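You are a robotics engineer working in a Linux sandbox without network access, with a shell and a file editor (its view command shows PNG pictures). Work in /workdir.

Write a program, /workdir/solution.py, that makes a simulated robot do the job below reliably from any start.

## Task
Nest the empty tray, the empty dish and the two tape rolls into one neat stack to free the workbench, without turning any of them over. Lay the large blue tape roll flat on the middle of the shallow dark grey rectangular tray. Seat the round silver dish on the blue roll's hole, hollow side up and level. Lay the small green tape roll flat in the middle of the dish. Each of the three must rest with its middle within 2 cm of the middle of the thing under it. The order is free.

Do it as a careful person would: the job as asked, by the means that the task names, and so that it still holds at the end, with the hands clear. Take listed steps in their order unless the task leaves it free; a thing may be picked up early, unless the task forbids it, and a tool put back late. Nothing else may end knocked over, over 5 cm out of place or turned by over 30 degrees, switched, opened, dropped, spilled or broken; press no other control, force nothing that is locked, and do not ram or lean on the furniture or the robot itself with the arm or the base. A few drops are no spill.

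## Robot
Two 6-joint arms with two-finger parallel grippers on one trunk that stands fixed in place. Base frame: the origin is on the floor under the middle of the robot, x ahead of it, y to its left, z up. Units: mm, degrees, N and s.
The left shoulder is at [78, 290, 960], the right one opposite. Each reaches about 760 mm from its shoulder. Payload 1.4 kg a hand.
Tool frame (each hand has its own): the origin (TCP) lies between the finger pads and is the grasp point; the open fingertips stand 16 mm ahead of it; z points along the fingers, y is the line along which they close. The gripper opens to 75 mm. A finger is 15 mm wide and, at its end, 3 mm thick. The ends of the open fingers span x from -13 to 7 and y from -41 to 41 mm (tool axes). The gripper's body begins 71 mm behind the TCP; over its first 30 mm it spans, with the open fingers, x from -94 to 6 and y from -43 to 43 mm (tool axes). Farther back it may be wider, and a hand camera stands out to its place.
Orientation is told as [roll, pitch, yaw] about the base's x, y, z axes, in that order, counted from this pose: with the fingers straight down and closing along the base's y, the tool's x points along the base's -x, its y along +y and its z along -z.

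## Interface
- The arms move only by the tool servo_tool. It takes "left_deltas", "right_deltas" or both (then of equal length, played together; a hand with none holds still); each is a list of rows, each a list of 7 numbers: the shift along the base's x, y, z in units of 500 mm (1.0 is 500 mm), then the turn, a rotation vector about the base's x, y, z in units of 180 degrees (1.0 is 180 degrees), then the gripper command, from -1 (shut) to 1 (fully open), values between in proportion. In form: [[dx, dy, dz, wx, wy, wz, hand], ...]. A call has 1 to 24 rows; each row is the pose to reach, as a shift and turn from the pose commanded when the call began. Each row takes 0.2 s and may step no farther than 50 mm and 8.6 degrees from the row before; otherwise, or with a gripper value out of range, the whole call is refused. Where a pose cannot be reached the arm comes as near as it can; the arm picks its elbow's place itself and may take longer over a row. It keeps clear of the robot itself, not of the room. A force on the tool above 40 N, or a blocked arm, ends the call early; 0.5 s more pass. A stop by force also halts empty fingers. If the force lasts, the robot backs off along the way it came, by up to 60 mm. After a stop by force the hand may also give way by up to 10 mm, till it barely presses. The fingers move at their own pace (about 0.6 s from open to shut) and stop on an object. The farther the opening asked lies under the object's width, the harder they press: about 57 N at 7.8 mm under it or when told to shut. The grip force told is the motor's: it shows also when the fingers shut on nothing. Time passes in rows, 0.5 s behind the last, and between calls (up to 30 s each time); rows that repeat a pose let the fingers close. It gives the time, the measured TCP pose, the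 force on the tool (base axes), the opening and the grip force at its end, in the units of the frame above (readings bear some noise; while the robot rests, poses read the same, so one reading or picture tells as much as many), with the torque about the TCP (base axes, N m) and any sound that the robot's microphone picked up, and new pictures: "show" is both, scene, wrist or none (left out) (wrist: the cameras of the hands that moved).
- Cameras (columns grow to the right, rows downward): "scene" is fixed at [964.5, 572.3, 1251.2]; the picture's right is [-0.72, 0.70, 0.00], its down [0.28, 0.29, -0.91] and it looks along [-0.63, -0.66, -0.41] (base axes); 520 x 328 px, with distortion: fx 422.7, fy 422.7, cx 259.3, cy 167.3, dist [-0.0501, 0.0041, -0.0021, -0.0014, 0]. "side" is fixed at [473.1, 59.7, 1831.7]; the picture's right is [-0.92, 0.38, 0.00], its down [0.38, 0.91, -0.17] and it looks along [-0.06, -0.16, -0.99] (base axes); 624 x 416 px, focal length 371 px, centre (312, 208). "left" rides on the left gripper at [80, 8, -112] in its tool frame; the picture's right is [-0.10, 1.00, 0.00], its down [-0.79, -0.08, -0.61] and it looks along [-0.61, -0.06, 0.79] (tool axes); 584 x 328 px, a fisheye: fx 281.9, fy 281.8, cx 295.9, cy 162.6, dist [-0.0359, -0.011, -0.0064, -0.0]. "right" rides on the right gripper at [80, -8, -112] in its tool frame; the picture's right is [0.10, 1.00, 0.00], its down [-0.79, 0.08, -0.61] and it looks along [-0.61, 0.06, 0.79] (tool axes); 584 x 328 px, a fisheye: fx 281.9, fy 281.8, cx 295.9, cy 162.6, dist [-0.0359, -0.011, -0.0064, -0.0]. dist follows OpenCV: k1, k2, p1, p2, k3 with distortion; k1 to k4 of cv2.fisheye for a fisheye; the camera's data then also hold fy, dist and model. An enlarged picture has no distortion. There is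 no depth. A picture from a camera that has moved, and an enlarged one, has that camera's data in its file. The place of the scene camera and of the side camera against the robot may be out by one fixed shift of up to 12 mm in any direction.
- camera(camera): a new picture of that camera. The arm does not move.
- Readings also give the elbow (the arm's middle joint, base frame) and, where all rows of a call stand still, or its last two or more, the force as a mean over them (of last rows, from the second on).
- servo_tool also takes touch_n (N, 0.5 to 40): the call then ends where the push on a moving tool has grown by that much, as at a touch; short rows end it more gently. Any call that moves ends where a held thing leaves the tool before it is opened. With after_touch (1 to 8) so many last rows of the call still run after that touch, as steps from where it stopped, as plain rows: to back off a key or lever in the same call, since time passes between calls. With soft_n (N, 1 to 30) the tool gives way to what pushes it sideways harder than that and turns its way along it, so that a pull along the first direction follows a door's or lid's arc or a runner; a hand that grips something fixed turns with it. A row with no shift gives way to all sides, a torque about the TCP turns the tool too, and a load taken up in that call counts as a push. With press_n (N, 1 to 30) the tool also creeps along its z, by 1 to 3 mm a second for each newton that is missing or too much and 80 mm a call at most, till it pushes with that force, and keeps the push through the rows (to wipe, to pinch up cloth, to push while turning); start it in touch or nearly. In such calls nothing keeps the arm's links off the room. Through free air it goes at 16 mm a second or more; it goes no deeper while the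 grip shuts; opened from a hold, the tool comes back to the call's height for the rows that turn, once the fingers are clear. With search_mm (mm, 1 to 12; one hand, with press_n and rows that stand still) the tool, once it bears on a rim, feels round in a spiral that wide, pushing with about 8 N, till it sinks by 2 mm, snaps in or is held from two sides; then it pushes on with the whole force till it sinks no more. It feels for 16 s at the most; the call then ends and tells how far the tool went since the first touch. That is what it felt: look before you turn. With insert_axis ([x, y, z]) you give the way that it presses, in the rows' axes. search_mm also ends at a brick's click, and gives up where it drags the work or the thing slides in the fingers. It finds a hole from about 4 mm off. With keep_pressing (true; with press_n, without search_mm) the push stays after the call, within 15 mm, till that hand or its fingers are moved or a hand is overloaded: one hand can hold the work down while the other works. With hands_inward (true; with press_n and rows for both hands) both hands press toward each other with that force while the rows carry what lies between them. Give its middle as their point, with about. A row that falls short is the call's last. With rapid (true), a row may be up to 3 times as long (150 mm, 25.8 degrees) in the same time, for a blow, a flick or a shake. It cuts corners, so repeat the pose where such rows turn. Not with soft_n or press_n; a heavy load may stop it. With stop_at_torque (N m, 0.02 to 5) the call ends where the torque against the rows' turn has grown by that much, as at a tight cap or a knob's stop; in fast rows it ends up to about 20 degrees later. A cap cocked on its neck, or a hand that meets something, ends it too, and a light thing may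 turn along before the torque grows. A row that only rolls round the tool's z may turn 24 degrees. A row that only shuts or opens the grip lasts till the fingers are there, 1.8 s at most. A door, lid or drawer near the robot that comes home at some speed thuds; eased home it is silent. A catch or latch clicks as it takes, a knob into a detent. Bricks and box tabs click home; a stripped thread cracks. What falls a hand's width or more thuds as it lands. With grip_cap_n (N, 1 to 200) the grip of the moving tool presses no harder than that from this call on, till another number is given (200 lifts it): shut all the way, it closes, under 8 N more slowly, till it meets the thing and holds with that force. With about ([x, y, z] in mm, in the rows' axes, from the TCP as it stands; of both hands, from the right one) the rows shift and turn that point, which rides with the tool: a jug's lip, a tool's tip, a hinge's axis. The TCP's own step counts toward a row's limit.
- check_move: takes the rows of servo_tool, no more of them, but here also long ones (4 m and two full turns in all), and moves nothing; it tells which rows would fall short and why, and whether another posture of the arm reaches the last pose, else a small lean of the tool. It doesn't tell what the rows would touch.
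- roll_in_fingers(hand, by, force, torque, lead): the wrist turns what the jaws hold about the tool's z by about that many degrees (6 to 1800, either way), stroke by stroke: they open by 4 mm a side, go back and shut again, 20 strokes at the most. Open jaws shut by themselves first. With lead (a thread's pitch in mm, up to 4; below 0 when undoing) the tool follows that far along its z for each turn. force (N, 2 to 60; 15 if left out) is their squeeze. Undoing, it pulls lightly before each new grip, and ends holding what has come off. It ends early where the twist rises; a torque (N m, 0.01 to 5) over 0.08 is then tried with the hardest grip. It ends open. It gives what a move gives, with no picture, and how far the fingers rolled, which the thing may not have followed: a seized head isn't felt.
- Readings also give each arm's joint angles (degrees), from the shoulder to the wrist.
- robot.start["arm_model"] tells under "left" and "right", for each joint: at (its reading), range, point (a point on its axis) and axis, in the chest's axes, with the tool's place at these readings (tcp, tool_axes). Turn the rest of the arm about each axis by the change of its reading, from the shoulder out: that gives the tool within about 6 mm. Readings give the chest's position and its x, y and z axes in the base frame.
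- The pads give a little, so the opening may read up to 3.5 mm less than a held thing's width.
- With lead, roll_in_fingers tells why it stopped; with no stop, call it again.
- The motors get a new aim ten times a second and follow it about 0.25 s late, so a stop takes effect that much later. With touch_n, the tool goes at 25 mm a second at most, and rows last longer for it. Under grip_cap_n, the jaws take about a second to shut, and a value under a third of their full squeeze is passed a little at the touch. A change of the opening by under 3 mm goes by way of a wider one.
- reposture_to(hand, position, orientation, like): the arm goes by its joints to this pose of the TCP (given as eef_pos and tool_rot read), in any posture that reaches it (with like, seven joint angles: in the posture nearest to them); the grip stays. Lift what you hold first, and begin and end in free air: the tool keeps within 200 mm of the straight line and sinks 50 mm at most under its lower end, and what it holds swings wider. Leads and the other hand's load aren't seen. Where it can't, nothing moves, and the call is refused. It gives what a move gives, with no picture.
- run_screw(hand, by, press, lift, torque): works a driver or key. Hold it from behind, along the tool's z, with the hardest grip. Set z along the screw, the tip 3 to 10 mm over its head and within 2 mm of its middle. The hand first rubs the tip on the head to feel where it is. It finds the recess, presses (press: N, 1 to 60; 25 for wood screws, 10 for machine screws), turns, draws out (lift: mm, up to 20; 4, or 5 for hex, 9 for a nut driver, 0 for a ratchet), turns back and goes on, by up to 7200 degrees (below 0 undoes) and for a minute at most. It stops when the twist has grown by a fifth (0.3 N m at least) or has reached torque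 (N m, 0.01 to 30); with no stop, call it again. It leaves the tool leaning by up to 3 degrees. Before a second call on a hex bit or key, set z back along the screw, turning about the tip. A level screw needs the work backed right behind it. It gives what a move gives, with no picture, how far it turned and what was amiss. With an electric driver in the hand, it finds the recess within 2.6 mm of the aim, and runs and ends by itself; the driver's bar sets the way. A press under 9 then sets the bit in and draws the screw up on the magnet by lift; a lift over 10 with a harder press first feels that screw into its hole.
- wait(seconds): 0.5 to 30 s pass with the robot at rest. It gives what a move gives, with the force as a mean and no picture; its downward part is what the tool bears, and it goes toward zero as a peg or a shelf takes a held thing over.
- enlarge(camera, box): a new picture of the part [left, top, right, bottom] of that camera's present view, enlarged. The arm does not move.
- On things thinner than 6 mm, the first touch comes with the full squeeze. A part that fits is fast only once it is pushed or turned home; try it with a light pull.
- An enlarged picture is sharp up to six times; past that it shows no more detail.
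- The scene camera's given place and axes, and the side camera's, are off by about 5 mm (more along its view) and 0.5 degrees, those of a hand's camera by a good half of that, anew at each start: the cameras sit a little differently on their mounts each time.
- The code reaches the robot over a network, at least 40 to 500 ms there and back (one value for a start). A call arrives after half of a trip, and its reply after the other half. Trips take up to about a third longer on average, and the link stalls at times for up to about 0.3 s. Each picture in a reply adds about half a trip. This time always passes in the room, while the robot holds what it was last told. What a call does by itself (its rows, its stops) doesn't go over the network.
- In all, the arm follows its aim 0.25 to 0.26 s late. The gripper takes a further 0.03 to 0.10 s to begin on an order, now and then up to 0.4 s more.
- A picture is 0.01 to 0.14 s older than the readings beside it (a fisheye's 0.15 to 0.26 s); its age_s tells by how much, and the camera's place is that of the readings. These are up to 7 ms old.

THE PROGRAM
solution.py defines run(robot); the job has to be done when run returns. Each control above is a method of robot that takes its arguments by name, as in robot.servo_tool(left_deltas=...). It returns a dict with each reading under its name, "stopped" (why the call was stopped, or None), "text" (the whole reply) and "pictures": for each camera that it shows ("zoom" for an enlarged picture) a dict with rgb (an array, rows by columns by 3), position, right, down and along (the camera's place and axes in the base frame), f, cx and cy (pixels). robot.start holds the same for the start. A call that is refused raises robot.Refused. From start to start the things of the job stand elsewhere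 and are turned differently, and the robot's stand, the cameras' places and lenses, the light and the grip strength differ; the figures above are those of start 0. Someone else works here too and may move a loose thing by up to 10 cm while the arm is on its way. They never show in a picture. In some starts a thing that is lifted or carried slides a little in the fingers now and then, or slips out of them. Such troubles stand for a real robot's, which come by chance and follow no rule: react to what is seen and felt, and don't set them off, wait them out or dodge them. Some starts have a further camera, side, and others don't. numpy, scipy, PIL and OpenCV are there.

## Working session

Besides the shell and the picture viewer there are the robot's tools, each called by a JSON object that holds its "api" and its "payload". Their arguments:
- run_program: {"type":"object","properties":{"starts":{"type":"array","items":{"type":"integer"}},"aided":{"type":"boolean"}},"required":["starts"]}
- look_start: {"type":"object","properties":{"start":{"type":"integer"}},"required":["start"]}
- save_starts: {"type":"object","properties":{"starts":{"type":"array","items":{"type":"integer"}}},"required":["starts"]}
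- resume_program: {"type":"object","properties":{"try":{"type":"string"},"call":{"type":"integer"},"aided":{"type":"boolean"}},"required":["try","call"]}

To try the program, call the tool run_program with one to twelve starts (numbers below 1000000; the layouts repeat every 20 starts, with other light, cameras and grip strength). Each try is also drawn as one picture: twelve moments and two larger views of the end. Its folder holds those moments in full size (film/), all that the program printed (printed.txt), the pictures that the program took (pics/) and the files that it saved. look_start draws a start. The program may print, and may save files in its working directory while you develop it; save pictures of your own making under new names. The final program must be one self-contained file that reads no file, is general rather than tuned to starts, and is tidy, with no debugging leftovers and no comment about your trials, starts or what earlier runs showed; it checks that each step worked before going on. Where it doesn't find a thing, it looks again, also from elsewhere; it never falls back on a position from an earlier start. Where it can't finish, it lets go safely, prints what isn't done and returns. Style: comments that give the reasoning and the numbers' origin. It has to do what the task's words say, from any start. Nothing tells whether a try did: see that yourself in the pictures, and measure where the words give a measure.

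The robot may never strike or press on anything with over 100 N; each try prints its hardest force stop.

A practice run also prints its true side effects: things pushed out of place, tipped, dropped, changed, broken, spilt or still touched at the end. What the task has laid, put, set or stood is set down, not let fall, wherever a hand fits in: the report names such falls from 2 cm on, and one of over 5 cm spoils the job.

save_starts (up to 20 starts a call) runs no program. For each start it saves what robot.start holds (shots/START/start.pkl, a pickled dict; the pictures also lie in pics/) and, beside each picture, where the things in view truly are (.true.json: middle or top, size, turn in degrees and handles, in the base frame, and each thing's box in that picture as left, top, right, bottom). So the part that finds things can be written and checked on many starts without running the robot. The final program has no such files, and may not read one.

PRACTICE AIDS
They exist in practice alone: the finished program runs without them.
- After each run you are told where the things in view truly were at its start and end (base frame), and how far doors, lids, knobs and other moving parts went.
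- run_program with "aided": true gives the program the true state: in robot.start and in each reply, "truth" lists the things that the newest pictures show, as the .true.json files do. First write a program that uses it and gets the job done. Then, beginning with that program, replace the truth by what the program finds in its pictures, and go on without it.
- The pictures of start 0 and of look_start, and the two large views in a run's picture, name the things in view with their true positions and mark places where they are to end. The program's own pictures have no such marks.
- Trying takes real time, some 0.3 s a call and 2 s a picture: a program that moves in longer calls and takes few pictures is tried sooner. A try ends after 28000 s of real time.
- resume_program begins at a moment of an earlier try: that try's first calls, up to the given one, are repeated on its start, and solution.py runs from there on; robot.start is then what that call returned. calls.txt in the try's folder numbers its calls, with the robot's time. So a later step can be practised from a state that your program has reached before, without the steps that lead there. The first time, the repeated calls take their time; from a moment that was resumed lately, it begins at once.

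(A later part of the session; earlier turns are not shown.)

```bash
cd /workdir; wc -l dev/main.py; sed -n 1,420p dev/main.py
```

```text
1370 dev/main.py
"""Nests a tray, a blue tape roll, a dish and a green tape roll into one stack.

The arms' readings are several degrees off, and the blue roll has only 4 mm to spare in the
tray. So the fixed cameras only tell where to go; every grip and every set-down is aimed with
the hand's camera, by fitting the things' known outlines to the picture. After each step the
stack is measured, and the lowest layer that is not right is done next (or again).
Units: mm and degrees, in the base frame.
"""
import itertools
from dataclasses import dataclass

import cv2
import numpy as np
from scipy.spatial.transform import Rotation

BENCH = 780.0  # height of the bench top; the close looks make up for 2 cm either way
CLEAR = 30.0  # height kept over things on the way: the arm may be 20 mm lower than it is sent
UP = np.array([0.0, 0.0, 1.0])
DOWN = np.diag([-1.0, 1.0, -1.0])  # the tool's axes at roll = pitch = yaw = 0


# ---------------------------------------------------------------- geometry

def turn(vector):
    return Rotation.from_rotvec(vector, degrees=True).as_matrix()


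def turn_of(matrix):
    return Rotation.from_matrix(matrix).as_rotvec(degrees=True)


def norm(v):
    return np.linalg.norm(v, axis=-1)


def unit(v):
    return v / np.maximum(norm(v), 1e-9)[..., None]


def ramp(x, zero, one):
    return np.clip((x - zero) / (one - zero), 0, 1)


def box(xs, ys, zs):
    return np.array(list(itertools.product(xs, ys, zs)), float)


def swing(a, b):
    """The shortest turn (as a vector) that takes direction a to direction b."""
    axis = np.cross(a, b)
    return unit(axis) * np.degrees(np.arctan2(norm(axis), a @ b))


class Pose:
    """A frame: origin p, axes in the columns of R. A thing's origin is the middle of its foot."""

    def __init__(self, p=(0, 0, 0), R=np.eye(3)):
        self.p, self.R = np.array(p, float), np.array(R, float)

    def __matmul__(self, other):
        if isinstance(other, Pose):
            return Pose(self @ other.p, self.R @ other.R)
        return np.asarray(other) @ self.R.T + self.p

    def __sub__(self, other):
        """The shift and the turn that lead here from other."""
        return np.r_[self.p - other.p, turn_of(self.R @ other.R.T)]

    def __add__(self, change):
        return self.moved(change[:3], change[3:])

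    def inv(self):
        R = np.linalg.inv(self.R)  # the transpose would multiply rounding errors from fit to fit
        return Pose(-R @ self.p, R)

    def moved(self, shift=(0, 0, 0), by=(0, 0, 0)):
        return Pose(self.p + shift, turn(by) @ self.R)

    @property
    def tilt(self):
        return norm(swing(self.R[:, 2], UP))


# ---------------------------------------------------------------- the things and the hand
# The sizes are the things' measured ones. In a thing's own frame:
#   edges(eye)  lists the edges seen from eye as (points, tangents, outward directions); the
#               thing's colour lies on the inner side of each;
#   outside     is the distance from the outline seen from above, negative inside;
#   gap         is the distance of points from the thing's walls.

def line(a, b, out, count):
    points = np.linspace(a, b, count)
    return points, 0 * points + unit(b - a), 0 * points + out


@dataclass
class Grip:
    """Where the fingers take a round thing."""
    radius: float  # from the thing's axis to the point between the fingers, at its top
    lean: float  # of the gripped wall
    depth: float  # of the fingertips under the top, which leaves them 4 to 6 mm off the floor
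    width: float  # of what is gripped
    opening: float  # on the way in
    release: float  # on the way out, where there is less room
    give: int = 0  # how far it may lean as it is set down; a degree adds 4 mm to the reach


class Round:
    yaws = (0,)
    _angles = np.radians(np.arange(0, 360, 5))
    out = np.c_[np.cos(_angles), np.sin(_angles), 0 * _angles]

    def circle(self, radius, z, where=slice(None), sign=1):
        out = self.out[where]
        return radius * out + z * UP, np.cross(UP, out), sign * out

    def outside(self, x, y):
        return np.hypot(x, y) - self.radius

    def corners(self):
        return np.r_[self.radius * self.out + self.height * UP, self.foot * self.out]


class Roll(Round):
    def __init__(self, name, colour, radius, core, height, weight, grip):
        self.name, self.colour, self.grip = name, colour, grip
        self.weight = weight  # estimated, in N; the soft arm sags under it
        self.radius = self.foot = radius
        self.core = core  # outer radius of the cardboard core, which is 3 mm thick
        self.height = self.seat = height  # seat: the height at which it bears the next thing

    def edges(self, eye):
        near = self.out @ eye > self.radius
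        found = [self.circle(self.radius, 0, near), self.circle(self.radius, self.height, near)]
        # Seen nearly edge on, the top is too thin for its colour to show, except at the sides.
        wide = abs(np.cross(self.out, unit(eye))[:, 2]) + 5 * (eye[2] - self.height) / norm(eye) > 1.1
        found += [self.circle(self.radius, self.height, ~near & wide),
                  self.circle(self.core, self.height, wide, sign=-1)]
        if near.sum() > 12:  # the two upright lines where the wall turns away
            aside = np.degrees(np.arccos(self.radius / norm(eye[:2])))
            for angle in (-aside, aside):
                out = turn(angle * UP) @ unit(eye * [1, 1, 0])
                foot = self.radius * out
                found.append(line(foot + 2 * UP, foot + (self.height - 2) * UP, out, 8))
        return found

    def gap(self, x, y, z):
        r = np.hypot(x, y)
        return np.maximum(np.maximum(r - self.radius, self.core - 3 - r), z - self.height)


class Dish(Round):
    name, colour = "dish", "silver"
    radius, foot, height, seat, core, weight = 62.0, 47.5, 26.0, 6.0, 0.0, 1.6
    grip = Grip(radius=61, lean=31, depth=17, width=2, opening=22, release=20)

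    def edges(self, eye):
        floor = self.foot * self.out + self.seat * UP
        at_rim = floor + (eye - floor) * (self.height - self.seat) / max(eye[2] - self.seat, 1)
        return [self.circle(self.radius, self.height),
                self.circle(self.foot, self.seat, norm(at_rim[:, :2]) < self.radius - 5)]

    def gap(self, x, y, z):
        lean = np.radians(self.grip.lean)
        across = (np.hypot(x, y) - self.grip.radius) * np.cos(lean) - (z - self.height) * np.sin(lean)
        return np.maximum(abs(across) - 1, z - self.height)


class Tray:
    name, colour = "tray", "dark"
    half = np.array([63.9, 75.9])
    radius, height, seat, core = 99.0, 16.0, 6.0, 0.0
    yaws = range(-90, 90, 6)
    rounding = 4.5  # of its corners

    def edges(self, eye):
        """Its silhouette: the foot of the near walls, the rim of the far ones, corners between."""
        middles, out = [], []
        for k in range(4):
            normals = Round.out[1:18:4] @ turn(90 * k * UP).T
            corner = np.r_[np.sign(normals[0, :2]) * (self.half - self.rounding), 0]
            side = Round.out[18 * k]
            middles += [*np.linspace(2 * (corner @ side) * side - corner, corner, 16), *[corner] * 5]
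            out += [*[side] * 16, *normals]
        out = np.array(out)
        points = middles + self.rounding * out
        near = ((eye - points) * out).sum(1) > 0
        points += np.where(near[:, None], UP - out, (self.height - 0.3) * UP)  # the foot is bevelled
        found = [(points, np.cross(UP, out), out)]
        for i in np.flatnonzero(near != np.roll(near, 1)):
            aside = unit(np.cross(UP, eye - middles[i]))
            aside *= np.sign(aside @ out[i])
            foot = middles[i] + self.rounding * aside
            found.append(line(foot + 3 * UP, foot + (self.height - 3) * UP, aside, 8))
        return found

    def outside(self, x, y):
        return np.maximum(abs(x) - self.half[0], abs(y) - self.half[1])

    def corners(self):
        return box(*np.outer(self.half, (-1, 1)), (0, self.height))

    def gap(self, x, y, z):
        return np.maximum(abs(self.outside(x, y) + 1.5) - 2, z - self.height)


TRAY, DISH = Tray(), Dish()
# The blue roll is wider than the jaws and is taken by its wall; the green one fits between them.
BLUE = Roll("blue roll", "blue", 56.0, 41.0, 25.0, 1.0,
            Grip(radius=47, lean=0, depth=20, width=18, opening=40, release=28, give=3))
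GREEN = Roll("green roll", "green", 31.0, 20.4, 19.0, 0.2,
             Grip(radius=0, lean=0, depth=15, width=62, opening=75, release=72, give=5))
STACK = (TRAY, BLUE, DISH, GREEN)
UNDER = dict(zip(STACK[1:], STACK))


class Hand:
    """The gripper's shape in the tool frame, measured in the hand cameras' pictures."""
    colour = "dark"
    # Per fully open finger: inner edge, outer edge at the tip, outer edge farther up, end.
    _lines = np.array([
        [-14.8, -39.8, 14.0, -46.3, -41.6, -20.6], [4.4, -42.3, 13.1, 4.4, -44.5, 0.9],
        [5.6, -46.1, -12.4, 6.2, -56.3, -38.4], [3.4, -39.4, 19.2, 3.4, -40.2, 19.2],
        [-13.6, 38.2, 12.7, -44.0, 39.9, -20.7], [2.2, 43.1, 13.2, 1.9, 45.6, 1.2],
        [1.3, 49.7, -11.4, 1.4, 60.6, -37.4], [3.3, 39.0, 19.3, 3.3, 39.8, 19.3]]).reshape(8, 2, 3)
    # A finger is a wedge: 10 mm wide and 3 mm thick at its end, wider towards -x farther up.
    face = np.array([(x, 0, z) for z in (16, 12, 8, 4, 0, -5, -12, -20, -30, -42)
                     for x in np.linspace(5, -5 - 0.8 * (16 - z), 4)])
    back = face + np.interp(face[:, 2], (-42, -12, 0, 16), (24, 11, 7, 3.5))[:, None] * [0, 1, 0]
    body = np.r_[box((6, -44, -94), (-60, 0, 60), (-62,)), box((-15, -110), (-50, 50), (-140,))]
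    camera = box((64, 80, 96), (-24, 0, 24), (-96, -112, -128))

    def edges(self, eye):
        return [line(a, b, np.sign(((0, -a[1], 0), (0, a[1], 0), (0, a[1], 0), UP)[i % 4]),
                     6 if i % 4 == 3 else 12) for i, (a, b) in enumerate(self._lines)]

    def fingers(self, opening):
        one = np.r_[self.face, self.back] + [0, opening / 2, 0]
        return one, one * [1, -1, 1]

    def points(self, opening):
        return np.concatenate([*self.fingers(opening), self.body, self.camera])


HAND = Hand()


# ---------------------------------------------------------------- seeing

@dataclass
class Fit:
    poses: dict  # by thing
    support: float  # share of the visible outline that lies on an edge in the picture
    seen: float  # share of the outline that is visible, summed over the things
    spread: np.ndarray  # covariance of the shift and turn
    surprise: float  # how far height and lean are from the guess, in standard deviations
    SURE = 0.62  # a true fit that is half in view has a merit above 0.7, a wrong one under 0.6

    @property
    def merit(self):
        return self.support * min(1.0, 0.6 + self.seen) - 0.006 * self.surprise ** 2


def best_of(fits):
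    return max((fit for fit in fits if fit), key=lambda fit: fit.merit, default=None)


def doubt(across, height, lean, heading):
    """The covariance of a pose that may be off by so much."""
    return np.diag(np.square([across, across, height, lean, lean, heading], dtype=float))


def carried(poses, thing, pose):
    """The poses, moved as one so that thing comes to pose."""
    move = pose @ poses[thing].inv()
    return {t: move @ p for t, p in poses.items()}


def sample(image, uv):
    uv = uv.astype(np.float32)
    return cv2.remap(image, uv[..., 0], uv[..., 1], cv2.INTER_LINEAR)


class View:
    """One picture and the camera that took it."""
    WHITE = 254  # a channel above this is overexposed (4 is added to each, for the logarithm)

    def __init__(self, picture, camera=None):
        self.picture = picture
        axes = np.array([picture[k] for k in ("right", "down", "along")]).T
        self.camera = camera or Pose(picture["position"], axes)
        self.cover = {}  # poses of things that may hide others
        self.fisheye = picture.get("model") == "fisheye"
        rgb = cv2.GaussianBlur(np.asarray(picture["rgb"], np.float32), (0, 0), 0.7) + 4
        self.free = np.zeros(rgb.shape[:2], np.float32)  # 1 where the picture may show a thing
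        self.free[2:-2, 2:-2] = 1
        if self.fisheye:  # its picture is a disc with black corners
            v, u = np.indices(self.free.shape)
            self.free[np.hypot(u - picture["cx"], v - picture["cy"]) > 0.48 * rgb.shape[1]] = 0
        # Colours are taken relative to the bench's wood, which cancels light and colour cast.
        wood = self.wood(rgb)
        self.rgb = rgb / wood
        r, g, b = np.log(self.rgb).transpose(2, 0, 1)
        if wood[0] > 0.9 * self.WHITE:  # wood loses its red to overexposure first, and would pass for grey
            clipped = (rgb[..., 0] > self.WHITE) & (rgb[..., 2] < self.WHITE)
            r, g = np.where(clipped, np.maximum((r, g), b), (r, g))
        # b - r is 0 for wood, 0.2 to 0.5 for anything grey and 0.6 to 1.3 for the blue tape.
        blue = ramp(b - r, 0.45, 0.65) * ramp(b - g, 0.2, 0.35)
        green = ramp(g - (r + b) / 2, 0.08, 0.2)
        plain = ramp(b - r, 0.8, 0.55) * (1 - green)
        grey, light = ramp(b - r, 0.06, 0.18), self.rgb[..., 1]
        self.colours = {
            "blue": blue, "green": green,
            "dark": plain * np.maximum(grey * ramp(light, 0.95, 0.75), ramp(light, 0.5, 0.35)),
            "silver": plain * grey * ramp(light, 0.2, 0.4),
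            "wood": (1 - green) * ramp(abs(b - r), 0.35, 0.25) * ramp(light, 0.5, 0.65)}

    def wood(self, rgb):
        """The commonest bright colour on the bench in front of the robot."""
        grid = np.mgrid[330:750:6, -450:450:6, BENCH:BENCH + 1][..., 0].transpose(1, 2, 0)
        uv = self.project(grid)
        pixels = sample(rgb, uv)[sample(self.free, uv) > 0.99]
        if len(pixels) < 50:
            pixels = rgb.reshape(-1, 3)
        bright = pixels[pixels[:, 0] >= 0.7 * np.percentile(pixels[:, 0], 90)]
        wood, grain = np.median(bright, axis=0), bright[bright[:, 0] < self.WHITE]
        if wood[0] > self.WHITE and len(grain):  # overexposed: the darker grain still shows the hue
            wood = np.maximum(wood, wood[2] * np.percentile(grain / grain[:, 2:], 85, axis=0))
        return wood

    def project(self, points):
        pic = self.picture
        local = (points - self.camera.p) @ self.camera.R
        x, y = (local[..., i] / np.maximum(local[..., 2], 1e-3) for i in (0, 1))
        k, r2 = pic.get("dist"), x * x + y * y + 1e-12
        if self.fisheye:
            a = np.minimum(np.arctan(np.sqrt(r2)), 1.3)
            scale = a * (1 + sum(c * a ** (2 * i + 2) for i, c in enumerate(k))) / np.sqrt(r2)
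            x, y = x * scale, y * scale
        elif k is not None:
            r2 = np.minimum(r2, 2.0)  # the polynomial folds back far outside the picture
            scale = 1 + k[0] * r2 + k[1] * r2 ** 2 + k[4] * r2 ** 3
            x, y = (x * scale + 2 * k[2] * x * y + k[3] * (r2 + 2 * x * x),
                    y * scale + 2 * k[3] * x * y + k[2] * (r2 + 2 * y * y))
        uv = np.stack([pic["cx"] + pic["f"] * x, pic["cy"] + pic.get("fy", pic["f"]) * y], -1)
        return np.clip(uv, -5000, 5000)

    def hide(self, corners, margin=3):
        """Leaves out of later searches what lies behind the convex body with these corners."""
        if len(corners) < 20:  # a fisheye bends the lines between corners
            corners = (corners[:, None] + corners[None]).reshape(-1, 3) / 2
        hull = cv2.convexHull(self.project(corners).round().astype(np.int32))
        cv2.fillConvexPoly(self.free, hull, 0)
        cv2.polylines(self.free, [hull], True, 0, 2 * margin)

    def candidates(self, thing, guess, within, count=3):
        """Likely poses within so many mm of guess, in its plane.

        The picture is redrawn as seen from above, at the height of the thing's top. There the
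        top has its true shape, and a template scores colour inside, other colour round it and
        edges along it.
        """
        cell = 3.0 if within > 60 else 2.0
        n = int((thing.radius + 12) / cell)
        m = n + int(within / cell)
        x, y = np.meshgrid(*[np.arange(-m, m + 1) * cell] * 2)
        top, foot = (self.project(guess @ np.dstack([x, y, 0 * x + z])) for z in (thing.height, 0))
        free = (sample(self.free, top) > 0.99).astype(np.float32)
        colour = sample(self.colours[thing.colour], top) * free
        # A side wall shows beside the top, but not at the same place at both heights.
        beside = np.minimum(colour, sample(self.colours[thing.colour], foot))
        flat = cv2.GaussianBlur(sample(self.rgb, top), (0, 0), 0.7)
        dy, dx = np.gradient(flat, axis=(0, 1))
        edge = ((dx + 1j * dy) ** 2).sum(-1)  # squared, so that either sign of a step counts
        edge *= cv2.erode(free, np.ones((3, 3))) / (abs(edge) + 0.004)

        def match(image, kernel):
            return cv2.filter2D(image.astype(np.float32), -1, kernel.astype(np.float32))

        small = (slice(m - n, m + n + 1),) * 2
        scores = []
        for yaw in thing.yaws:
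            at = (x[small] + 1j * y[small]) * np.exp(-1j * np.radians(yaw))
            d = thing.outside(at.real, at.imag)
            ny, nx = np.gradient(d, cell)
            inner, outer, rim = (k / k.sum() for k in (
                (d < -1) & (abs(at) >= thing.core), (d > 2) & (d < 12) | (abs(at) < thing.core - 3),
                abs(d) < cell))
            normal = rim * (nx + 1j * ny) ** 2
            scores.append(match(colour, inner) / np.maximum(match(free, inner), 0.5)
                          - 0.7 * match(beside, outer) / np.maximum(match(free, outer), 0.1)
                          + (match(edge.real, normal.real) + match(edge.imag, normal.imag))
                          / np.maximum(match(free, rim), 0.5) - 0.1 * np.sin(np.radians(yaw)) ** 2)
        scores = np.array(scores) * (np.hypot(x, y) <= within)
        least = max(0.45, 0.7 * scores.max())
        for _ in range(count):
            k, i, j = np.unravel_index(scores.argmax(), scores.shape)
            if scores[k, i, j] < least:
                return
            yield guess @ Pose([x[i, j], y[i, j], 0], turn(thing.yaws[k] * UP))
            scores[:, np.hypot(x - x[i, j], y - y[i, j]) < 4 * cell + within / 20] = 0

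    def outline(self, thing, poses, reach):
        """For each point of the outline: the strength of the picture's edges along its normal."""
        pose, eye = poses[thing], self.camera.p
        points, along, out = map(np.concatenate, zip(*thing.edges(pose.inv() @ eye)))
        points, along, out = pose @ points, along @ pose.R.T, out @ pose.R.T
        uv = self.project(points)
        tangent = unit(self.project(points + along) - uv)
        normal = tangent[:, ::-1] * [1, -1]
        normal *= np.sign(((self.project(points + out) - uv) * normal).sum(1))[:, None]
        steps = np.arange(-reach - 2, reach + 2.1, 0.5)
        across = uv[:, None] + steps[:, None] * normal[:, None]
        rgb, colour = (sum(sample(image, across + s * tangent[:, None]) for s in (-1, 0, 1)) / 3
                       for image in (self.rgb, self.colours[thing.colour]))
        free = sample(self.free, across) > 0.99
        step = norm(rgb[:, 5:-3] - rgb[:, 3:-5]) / (0.3 + rgb[:, 4:-4, 1])
        gate = ramp(colour[:, :-8] - 0.6 * colour[:, 8:], 0.0, 0.7) * free[:, :-8] * free[:, 8:]
        # Only peaks count; a parabola through three samples places them between the samples.
        a, b, c = step[:, :-2], step[:, 1:-1], step[:, 2:]
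```

```bash
cd /workdir; sed -n 420,900p dev/main.py
```

```text
        a, b, c = step[:, :-2], step[:, 1:-1], step[:, 2:]
        strength = (b > a) * (b >= c) * gate[:, 1:-1] * ramp(b, 0.015, 0.06) * np.sqrt(b)
        offset = steps[5:-5] + 0.25 * np.clip((c - a) / np.maximum(2 * b - a - c, 1e-6), -1, 1)
        seen = free[:, len(steps) // 2 - 4] & free[:, len(steps) // 2 + 4]
        rays = points + np.arange(1, min(norm(eye - pose.p) - 20, 220), 3)[:, None, None] * unit(eye - points)
        for other, at in (self.cover | poses).items():
            if other is not thing and norm(at.p - pose.p) < 260:
                x, y, z = (at.inv() @ rays).T
                floor = (other is DISH) & (np.hypot(x, y) < DISH.foot) & (z < DISH.seat - 2)
                seen &= ~((z > -1) & (floor | (other.gap(x, y, z) < 1.2))).any(1)
        return seen, points[seen], normal[seen], strength[seen], offset[seen]

    def fit(self, guess, covariance, catch=7):
        """Moves the things in guess as one, until their outlines lie on the picture's edges.
        It heeds edges up to catch mm away at first, and ever nearer ones after that."""
        poses, first, prior = guess, next(iter(guess)), np.linalg.inv(covariance)
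        px_per_mm = self.picture["f"] / norm(guess[first].p - self.camera.p)
        for reach in np.geomspace(catch * np.clip(px_per_mm, 0.6, 1.7), 2.5, 5 + catch // 3):
            seen, points, normal, strength, offset = map(np.concatenate, zip(
                *(self.outline(thing, poses, round(2 * reach) / 2) for thing in poses)))
            if len(points) < 15:
                return None
            best = (strength * np.exp(-(offset / reach) ** 2)).argmax(1)
            rows = np.arange(len(points))
            miss, found = offset[rows, best], strength[rows, best] > 0.05
            pose, uv = poses[first], self.project(points)
            slope = np.array([((self.project((pose + d) @ pose.inv() @ points) - uv) * normal).sum(1)
                              for d in 0.1 * np.eye(6)]).T * 10
            back, change = guess[first] - pose, np.zeros(6)
            for _ in range(4):
                # Neighbouring points err alike, so each counts as good to 2 px only.
                weight = found / (1 + ((miss - slope @ change) / (0.4 * reach)) ** 2) ** 2 / 2 ** 2
                spread = np.linalg.inv(slope.T * weight @ slope + prior)
                change = spread @ (slope.T @ (weight * miss) + prior @ back)
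            poses = carried(poses, first, pose + change)
        # Several things fit less closely, since their places on one another were measured too.
        slack = np.clip(0.8 * px_per_mm, 0.8, 1.5) * len(poses) ** 0.5
        on_edge = found & (abs(miss - slope @ change) < slack)
        off = (change - back)[2:5]
        surprise = np.sqrt(off @ prior[2:5, 2:5] @ off)
        return Fit(poses, on_edge.mean(), seen.mean() * len(poses), spread, surprise)

    def find(self, guess, within, covariance):
        """The best fit of the things in guess, wherever one of them shows within so many mm."""
        fits = []
        for thing in guess:
            for pose, catch in itertools.product(self.candidates(thing, guess[thing], within), (16, 7)):
                if fit := self.fit(carried(guess, thing, pose), covariance, catch):
                    # One corner of the tray fits just as well with the tray turned by a right angle.
                    fit.surprise = np.hypot(fit.surprise, 4 * pose.R[:, 0] @ guess[thing].R[:, 1])
                    if fit.merit > 0.88:
                        return fit
                    fits.append(fit)
        return best_of(fits)


# ---------------------------------------------------------------- moving

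def angles(R):
    """A tool's orientation as lean (two numbers) and heading. A load stays level while only
    the heading changes, and a heading never wraps within the wrist's range."""
    *_, z, w = Rotation.from_matrix(R @ DOWN).as_quat(canonical=True)
    heading = 2 * np.degrees(np.arctan2(z, w))
    return np.r_[turn_of(turn(-heading * UP) @ R @ DOWN)[:2], heading]


def between(a, b, step, angle=7, more_than=0):
    """More than so many tool poses from a (left out) to b, at most step mm and angle degrees apart."""
    first, last = angles(a.R), angles(b.R)
    count = int(max(norm(b.p - a.p) / step, norm(last - first) / angle, more_than)) + 1
    return [Pose(p, turn(w * UP) @ turn(w * [1, 1, 0]) @ DOWN)
            for p, w in zip(np.linspace(a.p, b.p, count + 1), np.linspace(first, last, count + 1))][1:]


class Setback(Exception):
    """A step did not work; the job looks again and goes on from what it finds."""


class Arm:
    """One arm. Its methods take true poses, as far as its looks have told the truth."""
    # Degrees by which each joint stays behind its command, fitted to its readings after moves
    # either way: by friction, by more friction per m of reach, and per N m of load.
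    FRICTION = np.array([0.16, 0.1, 0.33, 0.33, 0.26, 0.2])
    PER_REACH = np.array([0, 1.1, 0.1, 0, 0, 0])
    PER_LOAD = np.array([0, 0.65, 0.55, 5.5, 5.5, 5])
    # Each joint truly stands off its reading by a fixed angle, which a Kalman filter learns from
    # the looks. This covariance gives the 2 to 6 degrees at the hand that the manual names.
    OFFSETS = np.diag(np.square([0.8, 1, 1.5, 3, 1.3, 3.2]))

    def __init__(self, robot, side):
        self.robot, self.side = robot, side
        start = robot.start
        self.base = np.multiply(start["arm_model"][side]["point"][0], [1, 1, 0]) + start["chest position"]
        self.note(start)
        self.aim = self.reading  # the commanded pose
        self.sag = np.zeros(6)  # what the joints lag by besides friction
        self.offsets, self.spread = np.zeros(6), self.OFFSETS
        self.opening = 75.0
        self.held = self.grip = None  # a thing and its pose in the tool frame
        self.slipped = False  # whether a move ended because the load left the fingers
        self.blocked = []  # poses that the hand could not get to
        self.parked = False
        self.picture = start["pictures"][side]
        self.mount = self.reading.inv() @ View(self.picture).camera
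        self.mount_support = 0.5
        self.calibrate()

    def note(self, reply):
        rpy = Rotation.from_euler("xyz", reply[self.side + "_tool_rot"], degrees=True)
        self.reading = Pose(reply[self.side + "_eef_pos"], rpy.as_matrix() @ DOWN)
        self.width = reply[self.side + "_width"]

    def calibrate(self):
        """The camera sits up to 7 mm off on its mount; the open fingers in its picture tell how."""
        if self.mount_support < 0.95 and self.width > 74.5:
            fit = View(self.picture, self.mount).fit({HAND: Pose()}, doubt(4, 4, 0.3, 0.3))
            if fit and fit.support > self.mount_support:
                self.mount, self.mount_support = fit.poses[HAND].inv() @ self.mount, fit.support

    def outward(self, point):
        return unit((point - self.base) * [1, 1, 0])

    def leaned(self, point, angle):
        """The turn that lays a hand at point flatter by angle."""
        return turn(angle * np.cross(self.outward(point), UP))

    def posture(self, reading):
        """The strain, and the joints' places and axes, at this reading of the tool's pose.

        The strain is 0 for an easy pose and 1 at the end of the reach, a joint's range or the room.
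        The link lengths are those of arm_model: shoulder 20 mm off the base axis, upper arm
        264, forearm 252 (cranked by 13.8 degrees), wrist 74, and the TCP 166 ahead and 44 aside.
        """
        x, _, z = reading.R.T
        wrist = reading.p - 166.3 * z - 44 * x
        out = self.outward(wrist)
        aside = np.array([-out[1], out[0], 0])
        pitch = np.arctan2(z @ out, -z[2])
        across = out * np.cos(pitch) + UP * np.sin(pitch)
        shoulder, pivot = self.base + 20 * out, wrist - 74 * (out * np.sin(pitch) - UP * np.cos(pitch))
        ahead, above = (pivot - shoulder) @ out, (pivot - shoulder)[2]
        span = np.hypot(ahead, above)
        slope = np.arctan2(above, ahead) - np.arccos(
            np.clip((span ** 2 + 252.2 ** 2 - 264 ** 2) / (2 * 252.2 * span), -1, 1))
        elbow = pivot - 252.2 * (out * np.cos(slope) + UP * np.sin(slope))
        wrist_pitch = 90 - 13.8 + np.degrees(slope - pitch)
        wrist_yaw = np.degrees(np.arcsin(np.clip(z @ aside, -1, 1)))
        wrist_roll = np.degrees(np.arccos(np.clip(-x @ across, -1, 1)))
        # check_move has the hand's camera meet the robot's cross beam behind x = 187, below z = 960.
        camera = reading @ [80, 0, -112]
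        to_beam = max(camera[0] - 187, camera[2] - 960)
        strain = max(0, (span - 450) / 63, (230 - ahead) / 90, (abs(wrist_pitch) - 65) / 20,
                     (abs(wrist_yaw) - 55) / 28, (wrist_roll - 85) / 29, (50 - to_beam) / 35)
        return strain, [self.base, shoulder, elbow, pivot, wrist, wrist], [UP, aside, aside, aside, across, z]

    def jacobian(self, reading, point):
        """The shift of point, riding with the tool, and its turn, per degree of each joint."""
        _, places, axes = self.posture(reading)
        return np.c_[np.radians(np.cross(axes, point - places)), axes].T

    def effect(self, reading, point):
        """How the joints' offsets show at point. Sideways they don't matter, since the things
        are measured by the same readings."""
        return self.jacobian(reading, point) * np.array([0, 0, 1, 1, 1, 1])[:, None]

    def error(self, reading):
        return self.effect(reading, reading.p) @ self.offsets

    @property
    def tool(self):
        return self.reading + self.error(self.reading)

    def as_read(self, pose, rounds=3):
        """What the arm reads when the tool is truly at pose."""
        reading = pose
        for _ in range(rounds):
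            reading = pose + -self.error(reading)
        return reading

    def doubt(self, point):
        """How far off a level thing at point may appear in height, lean and heading."""
        effect = self.effect(self.reading, point)
        return effect @ self.spread @ effect.T + doubt(0, 0.7, 0.2, 1)

    def correct(self, point, off, spread):
        """Learns from such a thing's appearing off in height, lean and perhaps heading."""
        rows = slice(2, 2 + len(off))
        if off @ np.linalg.solve(self.doubt(point)[rows, rows], off) > 16:  # what was learnt is wrong
            self.spread = self.spread + self.OFFSETS / 4
        expected = self.doubt(point)[rows, rows]
        gain = self.spread @ self.effect(self.reading, point)[rows].T @ np.linalg.inv(expected)
        self.offsets = self.offsets - gain @ off
        self.spread = self.spread - gain @ (expected - spread[rows, rows]) @ gain.T

    def strain(self, pose):
        return self.posture(self.as_read(pose, 1))[0]

    def relief(self, reading, most):
        """The least shift to or from the shoulder that brings the strain down to most."""
        shifts = np.outer(sorted(range(-300, 100), key=abs), self.outward(reading.p))
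        return next((s for s in shifts if self.posture(Pose(reading.p + s, reading.R))[0] <= most), shifts[0])

    def within_reach(self, pose, most=0.97):
        return pose.moved(self.relief(self.as_read(pose), most))

    def steering(self, reading):
        """The Jacobian at the tool and its inverse, which is damped for the stretched arm."""
        J = self.jacobian(reading, reading.p)
        return J, np.linalg.solve(J.T @ J + 0.02 * np.eye(6), J.T)

    def send(self, aims, show="none"):
        """Commands these poses, one a row."""
        while aims:
            part, aims = aims[:24], aims[24:]
            rows = [[*(aim - self.aim) / np.repeat((500, 180), 3), self.opening / 37.5 - 1] for aim in part]
            try:
                reply = self.robot.servo_tool(**{self.side + "_deltas": np.array(rows).tolist()}, show=show)
            except self.robot.Refused as refusal:
                raise Setback(f"a move was refused: {refusal}") from refusal
            self.note(reply)
            self.aim = self.reading if reply["stopped"] or "out of reach" in reply["text"] else part[-1]
            if reply["stopped"]:
                if "left the tool" in reply["stopped"]:
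                    self.slipped = True
                else:
                    self.blocked.append(self.tool)
                raise Setback(reply["stopped"])
        return reply

    def follow(self, poses, step=40):
        """Goes through these poses. Each joint is led by its friction, the way it is to turn."""
        path = [self.reading]
        for pose in poses:
            path += between(path[-1], self.as_read(pose), step)
        aims, turned = [self.aim], np.zeros(6)
        J, inverse = self.steering(self.reading)
        lag = inverse @ (self.aim - self.reading)
        rest = (self.aim - self.reading) - J @ lag
        for a, b in zip(path, path[1:]):
            way = inverse @ (b - a)
            lever = np.degrees(J[2]) / 1000
            lack = (self.sag + self.PER_LOAD * lever * (self.held.weight if self.held else 0)
                    + np.sign(way) * (self.FRICTION + self.PER_REACH * abs(lever)) - lag)
            # A missing lead is made up at once; one that has proved needful fades slowly.
            lag = lag + lack * (1 - np.exp(-abs(way) / np.where(lack * way > 0, 0.25, 2)))
            rest = rest * np.exp(-norm(way) / 10)
            turned += abs(way)
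            J, inverse = self.steering(b)
            aim = b + (J @ lag + rest)
            # The joints trail unequally, so the hand dips where the three that lift it turn fast.
            rows = abs(way[1:4]).max() / 5
            aims += between(aims[-1], aim.moved(self.relief(aim, 1.03)), 48, 8.4, rows)  # a row's limits
        # The joints' play, about 0.3 degrees, may lie the other way after a move.
        self.spread = self.spread + np.diag(0.3 ** 2 * np.minimum(turned / 30, 1))
        self.send(aims[1:])
        # What is left is learnt slowly and within bounds, lest a touch be taken for sag.
        unforeseen = np.clip(inverse @ (self.aim - self.reading) - lag, -0.6, 0.6)
        self.sag = np.clip(self.sag + 0.3 * (1 - np.exp(-turned)) * unforeseen, -0.8, 0.8)

    def settle(self, pose, tolerance):
        """Moves the command on by what is still missing."""
        for _ in range(4):
            if norm(self.tool.p - pose.p) <= tolerance:
                break
            self.follow([pose])
        if norm(self.tool.p - pose.p) > tolerance + 25:
            self.blocked.append(pose)
            raise Setback(f"the {self.side} arm did not get where it was sent")

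    def ease(self, goal, way, step=5):
        """Creeps to goal in the direction way and puts the drift right at each step. It gives
        up after three steps that gain nothing, when the soft arm presses with about 8 N."""
        left = [np.inf] * 3
        while True:
            left.append((goal.p - self.tool.p) @ way)
            if left[-1] < 1 or left[-4] - left[-1] < 1.5:
                return
            self.follow([goal.moved(-max(left[-1] - step, 0) * way)])

    def set_opening(self, opening):
        self.opening = opening
        self.send([self.aim] * 4)

    def masked_view(self, tool, opening):
        """The hand camera's last picture, without the parts that show the gripper."""
        view = View(self.picture, tool @ self.mount)
        for finger in HAND.fingers(opening):
            view.hide(tool @ np.r_[finger, finger[finger[:, 2] < -40] - 22 * UP], 4)
        view.hide(tool @ box((6, -60), (-64, 64), (-58, -100)), 4)
        return view

    def view(self, cover):
        """A picture at rest. It is 0.26 s old at most, which the still row outlasts."""
        self.picture = self.send([self.aim], show="wrist")["pictures"][self.side]
        self.calibrate()
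        view = self.masked_view(self.tool, self.width)
        view.cover = cover
        return view


# ---------------------------------------------------------------- planning

def grasp(thing, side, tilt):
    """The tool's pose in the thing's frame.

    The fingers lie flat on the gripped wall. Within that plane they may be tilted, which
    is what gives the arm its reach: about 480 mm upright, 680 mm at 50 degrees.
    """
    grip = thing.grip
    R = turn([0, -tilt, 0]) @ DOWN
    face = HAND.face @ R.T
    rise = -grip.depth - face[:, 2].min()
    middle = face[face[:, 2] + rise < 0, 0].mean()
    wall = Pose([0, side * grip.radius, thing.height], turn([-side * grip.lean, 0, 0]))
    return wall @ Pose([-middle, 0, rise], R)


def way_out(tool):
    """Up within the plane of the fingers, so that they slide off a wall."""
    y = tool.R[:, 1]
    return unit(UP - (UP @ y) * y)


def drawn_out(tool, by):
    return tool.moved(by * way_out(tool))


def spun(pose, heading):
    return pose @ Pose(R=turn(heading * UP))


def without_spin(pose):
    return Pose(pose.p, turn(swing(UP, pose.R[:, 2])))


@dataclass
class Plan:
    cost: float
    arm: Arm
    grasp: Pose
    heading: float
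    goal: np.ndarray


# ---------------------------------------------------------------- the job

class Job:
    def __init__(self, robot):
        self.robot = robot
        self.arms = [Arm(robot, "left"), Arm(robot, "right")]
        self.fixed = [name for name in ("side", "scene") if name in robot.start["pictures"]]
        self.views = [View(robot.start["pictures"][name]) for name in self.fixed]
        self.where = {}  # poses of the things that lie somewhere and have been found
        self.flat = set()  # those known to lie level, on the bench or on their seat
        self.last = {}  # where lost things were seen last
        self.unchecked = [TRAY]  # things that need a close look before the job goes on

    # ---- finding

    def scan(self, thing, least):
        """The thing's rough pose from the fixed cameras, or None if their shares of its outline
        add up to less than least. A dark corner shows up to 0.7 of a tray's outline to one camera."""
        if isinstance(thing, Roll):  # nothing else has its colour, and glare may take much of its outline
            least = 0.15
        found = [[(fit.support * fit.seen, fit.poses[thing])
                  for pose in view.candidates(thing, Pose([500, 0, BENCH]), 550, 4) for catch in (16, 7)
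                  if (fit := view.fit({thing: pose}, doubt(20, 3, 0.5, 10), catch))
                  and self.reachable(fit.poses[thing].p)] for view in self.views]
        best = None
        for _, pose in itertools.chain(*found):
            # A camera that looks flatly over the bench may be 80 mm off.
            agreeing = [max(near, key=lambda f: f[0]) for fits in found
                        if (near := [f for f in fits if norm(f[1].p - pose.p) < 80])]
            total = sum(share for share, _ in agreeing)
            if total > least:  # the side camera comes first: it looks from above, which is truer
                least, best = total, agreeing[0][1]
        return best

    def reachable(self, point):
        """The reach is 700 mm at most; 60 more allow for a rough measurement."""
        return point[0] > 200 and min(norm((point - arm.base)[:2]) for arm in self.arms) < 760

    def lay(self, thing, pose, z):
        """Notes that thing lies level at the height z."""
        R = turn(swing(pose.R[:, 2], UP)) @ pose.R if thing is TRAY else np.eye(3)
        self.where[thing] = Pose([*pose.p[:2], z], R)
        self.flat.add(thing)

    def lose(self, thing):
        self.last[thing] = self.where.pop(thing)
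        self.flat.discard(thing)

    def missing(self):
        return [thing for thing in STACK if thing not in self.where]

    def find_missing(self):
        """Looks where a thing was last, then where the fixed cameras show it, then all over."""
        for thing in STACK:
            if thing in self.missing() and thing in self.last:
                self.survey(self.last.pop(thing).p)
        if self.missing():
            for arm in self.arms:
                self.park(arm)
            self.views = [View(self.robot.camera(camera=name)["pictures"][name]) for name in self.fixed]
            for thing in STACK:
                if thing in self.missing() and (pose := self.scan(thing, 0.4)):
                    self.survey(pose.p)
        for y, x in itertools.product((330, 100, -100, -330), (400, 600)):
            if self.missing():
                self.survey(np.array([x, y, BENCH]))

    def overlook(self, arm, point, height):
        """Takes the empty hand to where its camera looks steeply down on point."""
        point = np.array([*point[:2], BENCH])
        out = arm.outward(point)
        R = turn(np.degrees(np.arctan2(out[1], out[0])) * UP) @ turn([0, -12, 0]) @ DOWN
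        back = min(0.55 * height - 65, norm((point - arm.base)[:2]) - 270)
        self.travel(arm, arm.within_reach(Pose(point - back * out + height * UP, R), 0.9), 75)

    def survey(self, point):
        """Looks round point for the missing things, on the bench and on top of one another."""
        arm = self.nearest_arm(point)
        self.overlook(arm, point, 190)
        view = arm.view(self.where)
        for thing in list(self.where):  # its neighbours are measured in the same picture
            if thing is self.pile(thing)[0] and norm((self.where[thing].p - point)[:2]) < 220:
                self.anchor(arm, view, self.pile(thing), 40)
        covariance = arm.doubt(point) + doubt(20, 5, 2, 10)
        for thing in STACK[::-1] * 2:  # twice, as each one found tells what it hides of the others
            if thing in self.missing():
                heights = (0, TRAY.seat + BLUE.seat) if thing in (DISH, GREEN) else (0,)
                guesses = [Pose([*point[:2], BENCH + z], turn(yaw * UP))
                           for z in heights for yaw in thing.yaws if yaw % 90 == 0]
                fit = self.locate_loose(view, thing, guesses, 200, covariance)
                least = 0.45 if thing is TRAY else 0  # one corner doesn't tell it from other dark things
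                if fit and fit.support * fit.seen > least and self.reachable(fit.poses[thing].p):
                    self.where.update(fit.poses)
                    self.unchecked.append(thing)

    def nearest_arm(self, point):
        """An arm that is out already is preferred to fetching the other."""
        return min(self.arms, key=lambda arm: norm(point - arm.base) + 130 * arm.parked)

    def locate(self, view, guess, within, covariance):
        """The fit of the things in guess to a hand camera's view, or None."""
        fit = view.fit(guess, covariance)
        merit = fit.merit if fit else 0
        if merit < 0.85:
            wider = covariance + doubt(10, 4, 1, 5)
            other = best_of([view.fit(guess, wider, 16), view.find(guess, within, wider)])
            if other and other.merit > max(merit + 0.04, Fit.SURE):
                return other
        # The dish's rim shows badly against the grey room, and so does a roll's top seen edge on.
        # For these less will do, if they are where they were expected.
        faint = [t for t, pose in guess.items() if t is DISH or unit(view.camera.p - pose.p)[2] < 0.35]
        expected = fit and any(norm(fit.poses[t].p - guess[t].p) < 8 for t in faint if t is not TRAY)
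        return fit if merit > (0.45 if expected else Fit.SURE) else None

    def locate_loose(self, view, thing, guesses, within, covariance):
        """The same for a thing that may lean. A ring's picture fits two leans, so one is only
        believed where it fits clearly better and has the thing resting on something."""
        fit = best_of(self.locate(view, {thing: guess}, within, covariance) for guess in guesses)
        if thing is TRAY or fit and fit.merit > 0.7:
            return fit
        fits = [view.find({thing: Pose(guesses[0].p + 0.7 * lean * UP, turn(lean * axis))},
                          within, covariance + doubt(10, 6, 6, 0))
                for lean, axis in itertools.product((12, 26), Round.out[::9])]
        return best_of(f for f in fits if f and f.merit > max(fit.merit + 0.1 if fit else 0, Fit.SURE)
                       and self.rests(thing, f.poses[thing])) or fit

    def rests(self, thing, pose):
        """Whether thing, lying at pose, touches something and runs through nothing, to 8 mm."""
        corners = thing.corners()
        points = pose @ np.concatenate([corners * [k, k, k == 1] for k in (1, 0.8, 0.6, 0.4)])
        return abs(min(self.gap(points, thing), points[:, 2].min() - BENCH)) < 8

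    def overlap(self, a, b):
        """Whether one lies over the other, if only with its edge."""
        if {a, b} <= self.flat and abs(self.where[a].p[2] - self.where[b].p[2]) < 1:
            return False
        if a is TRAY:
```

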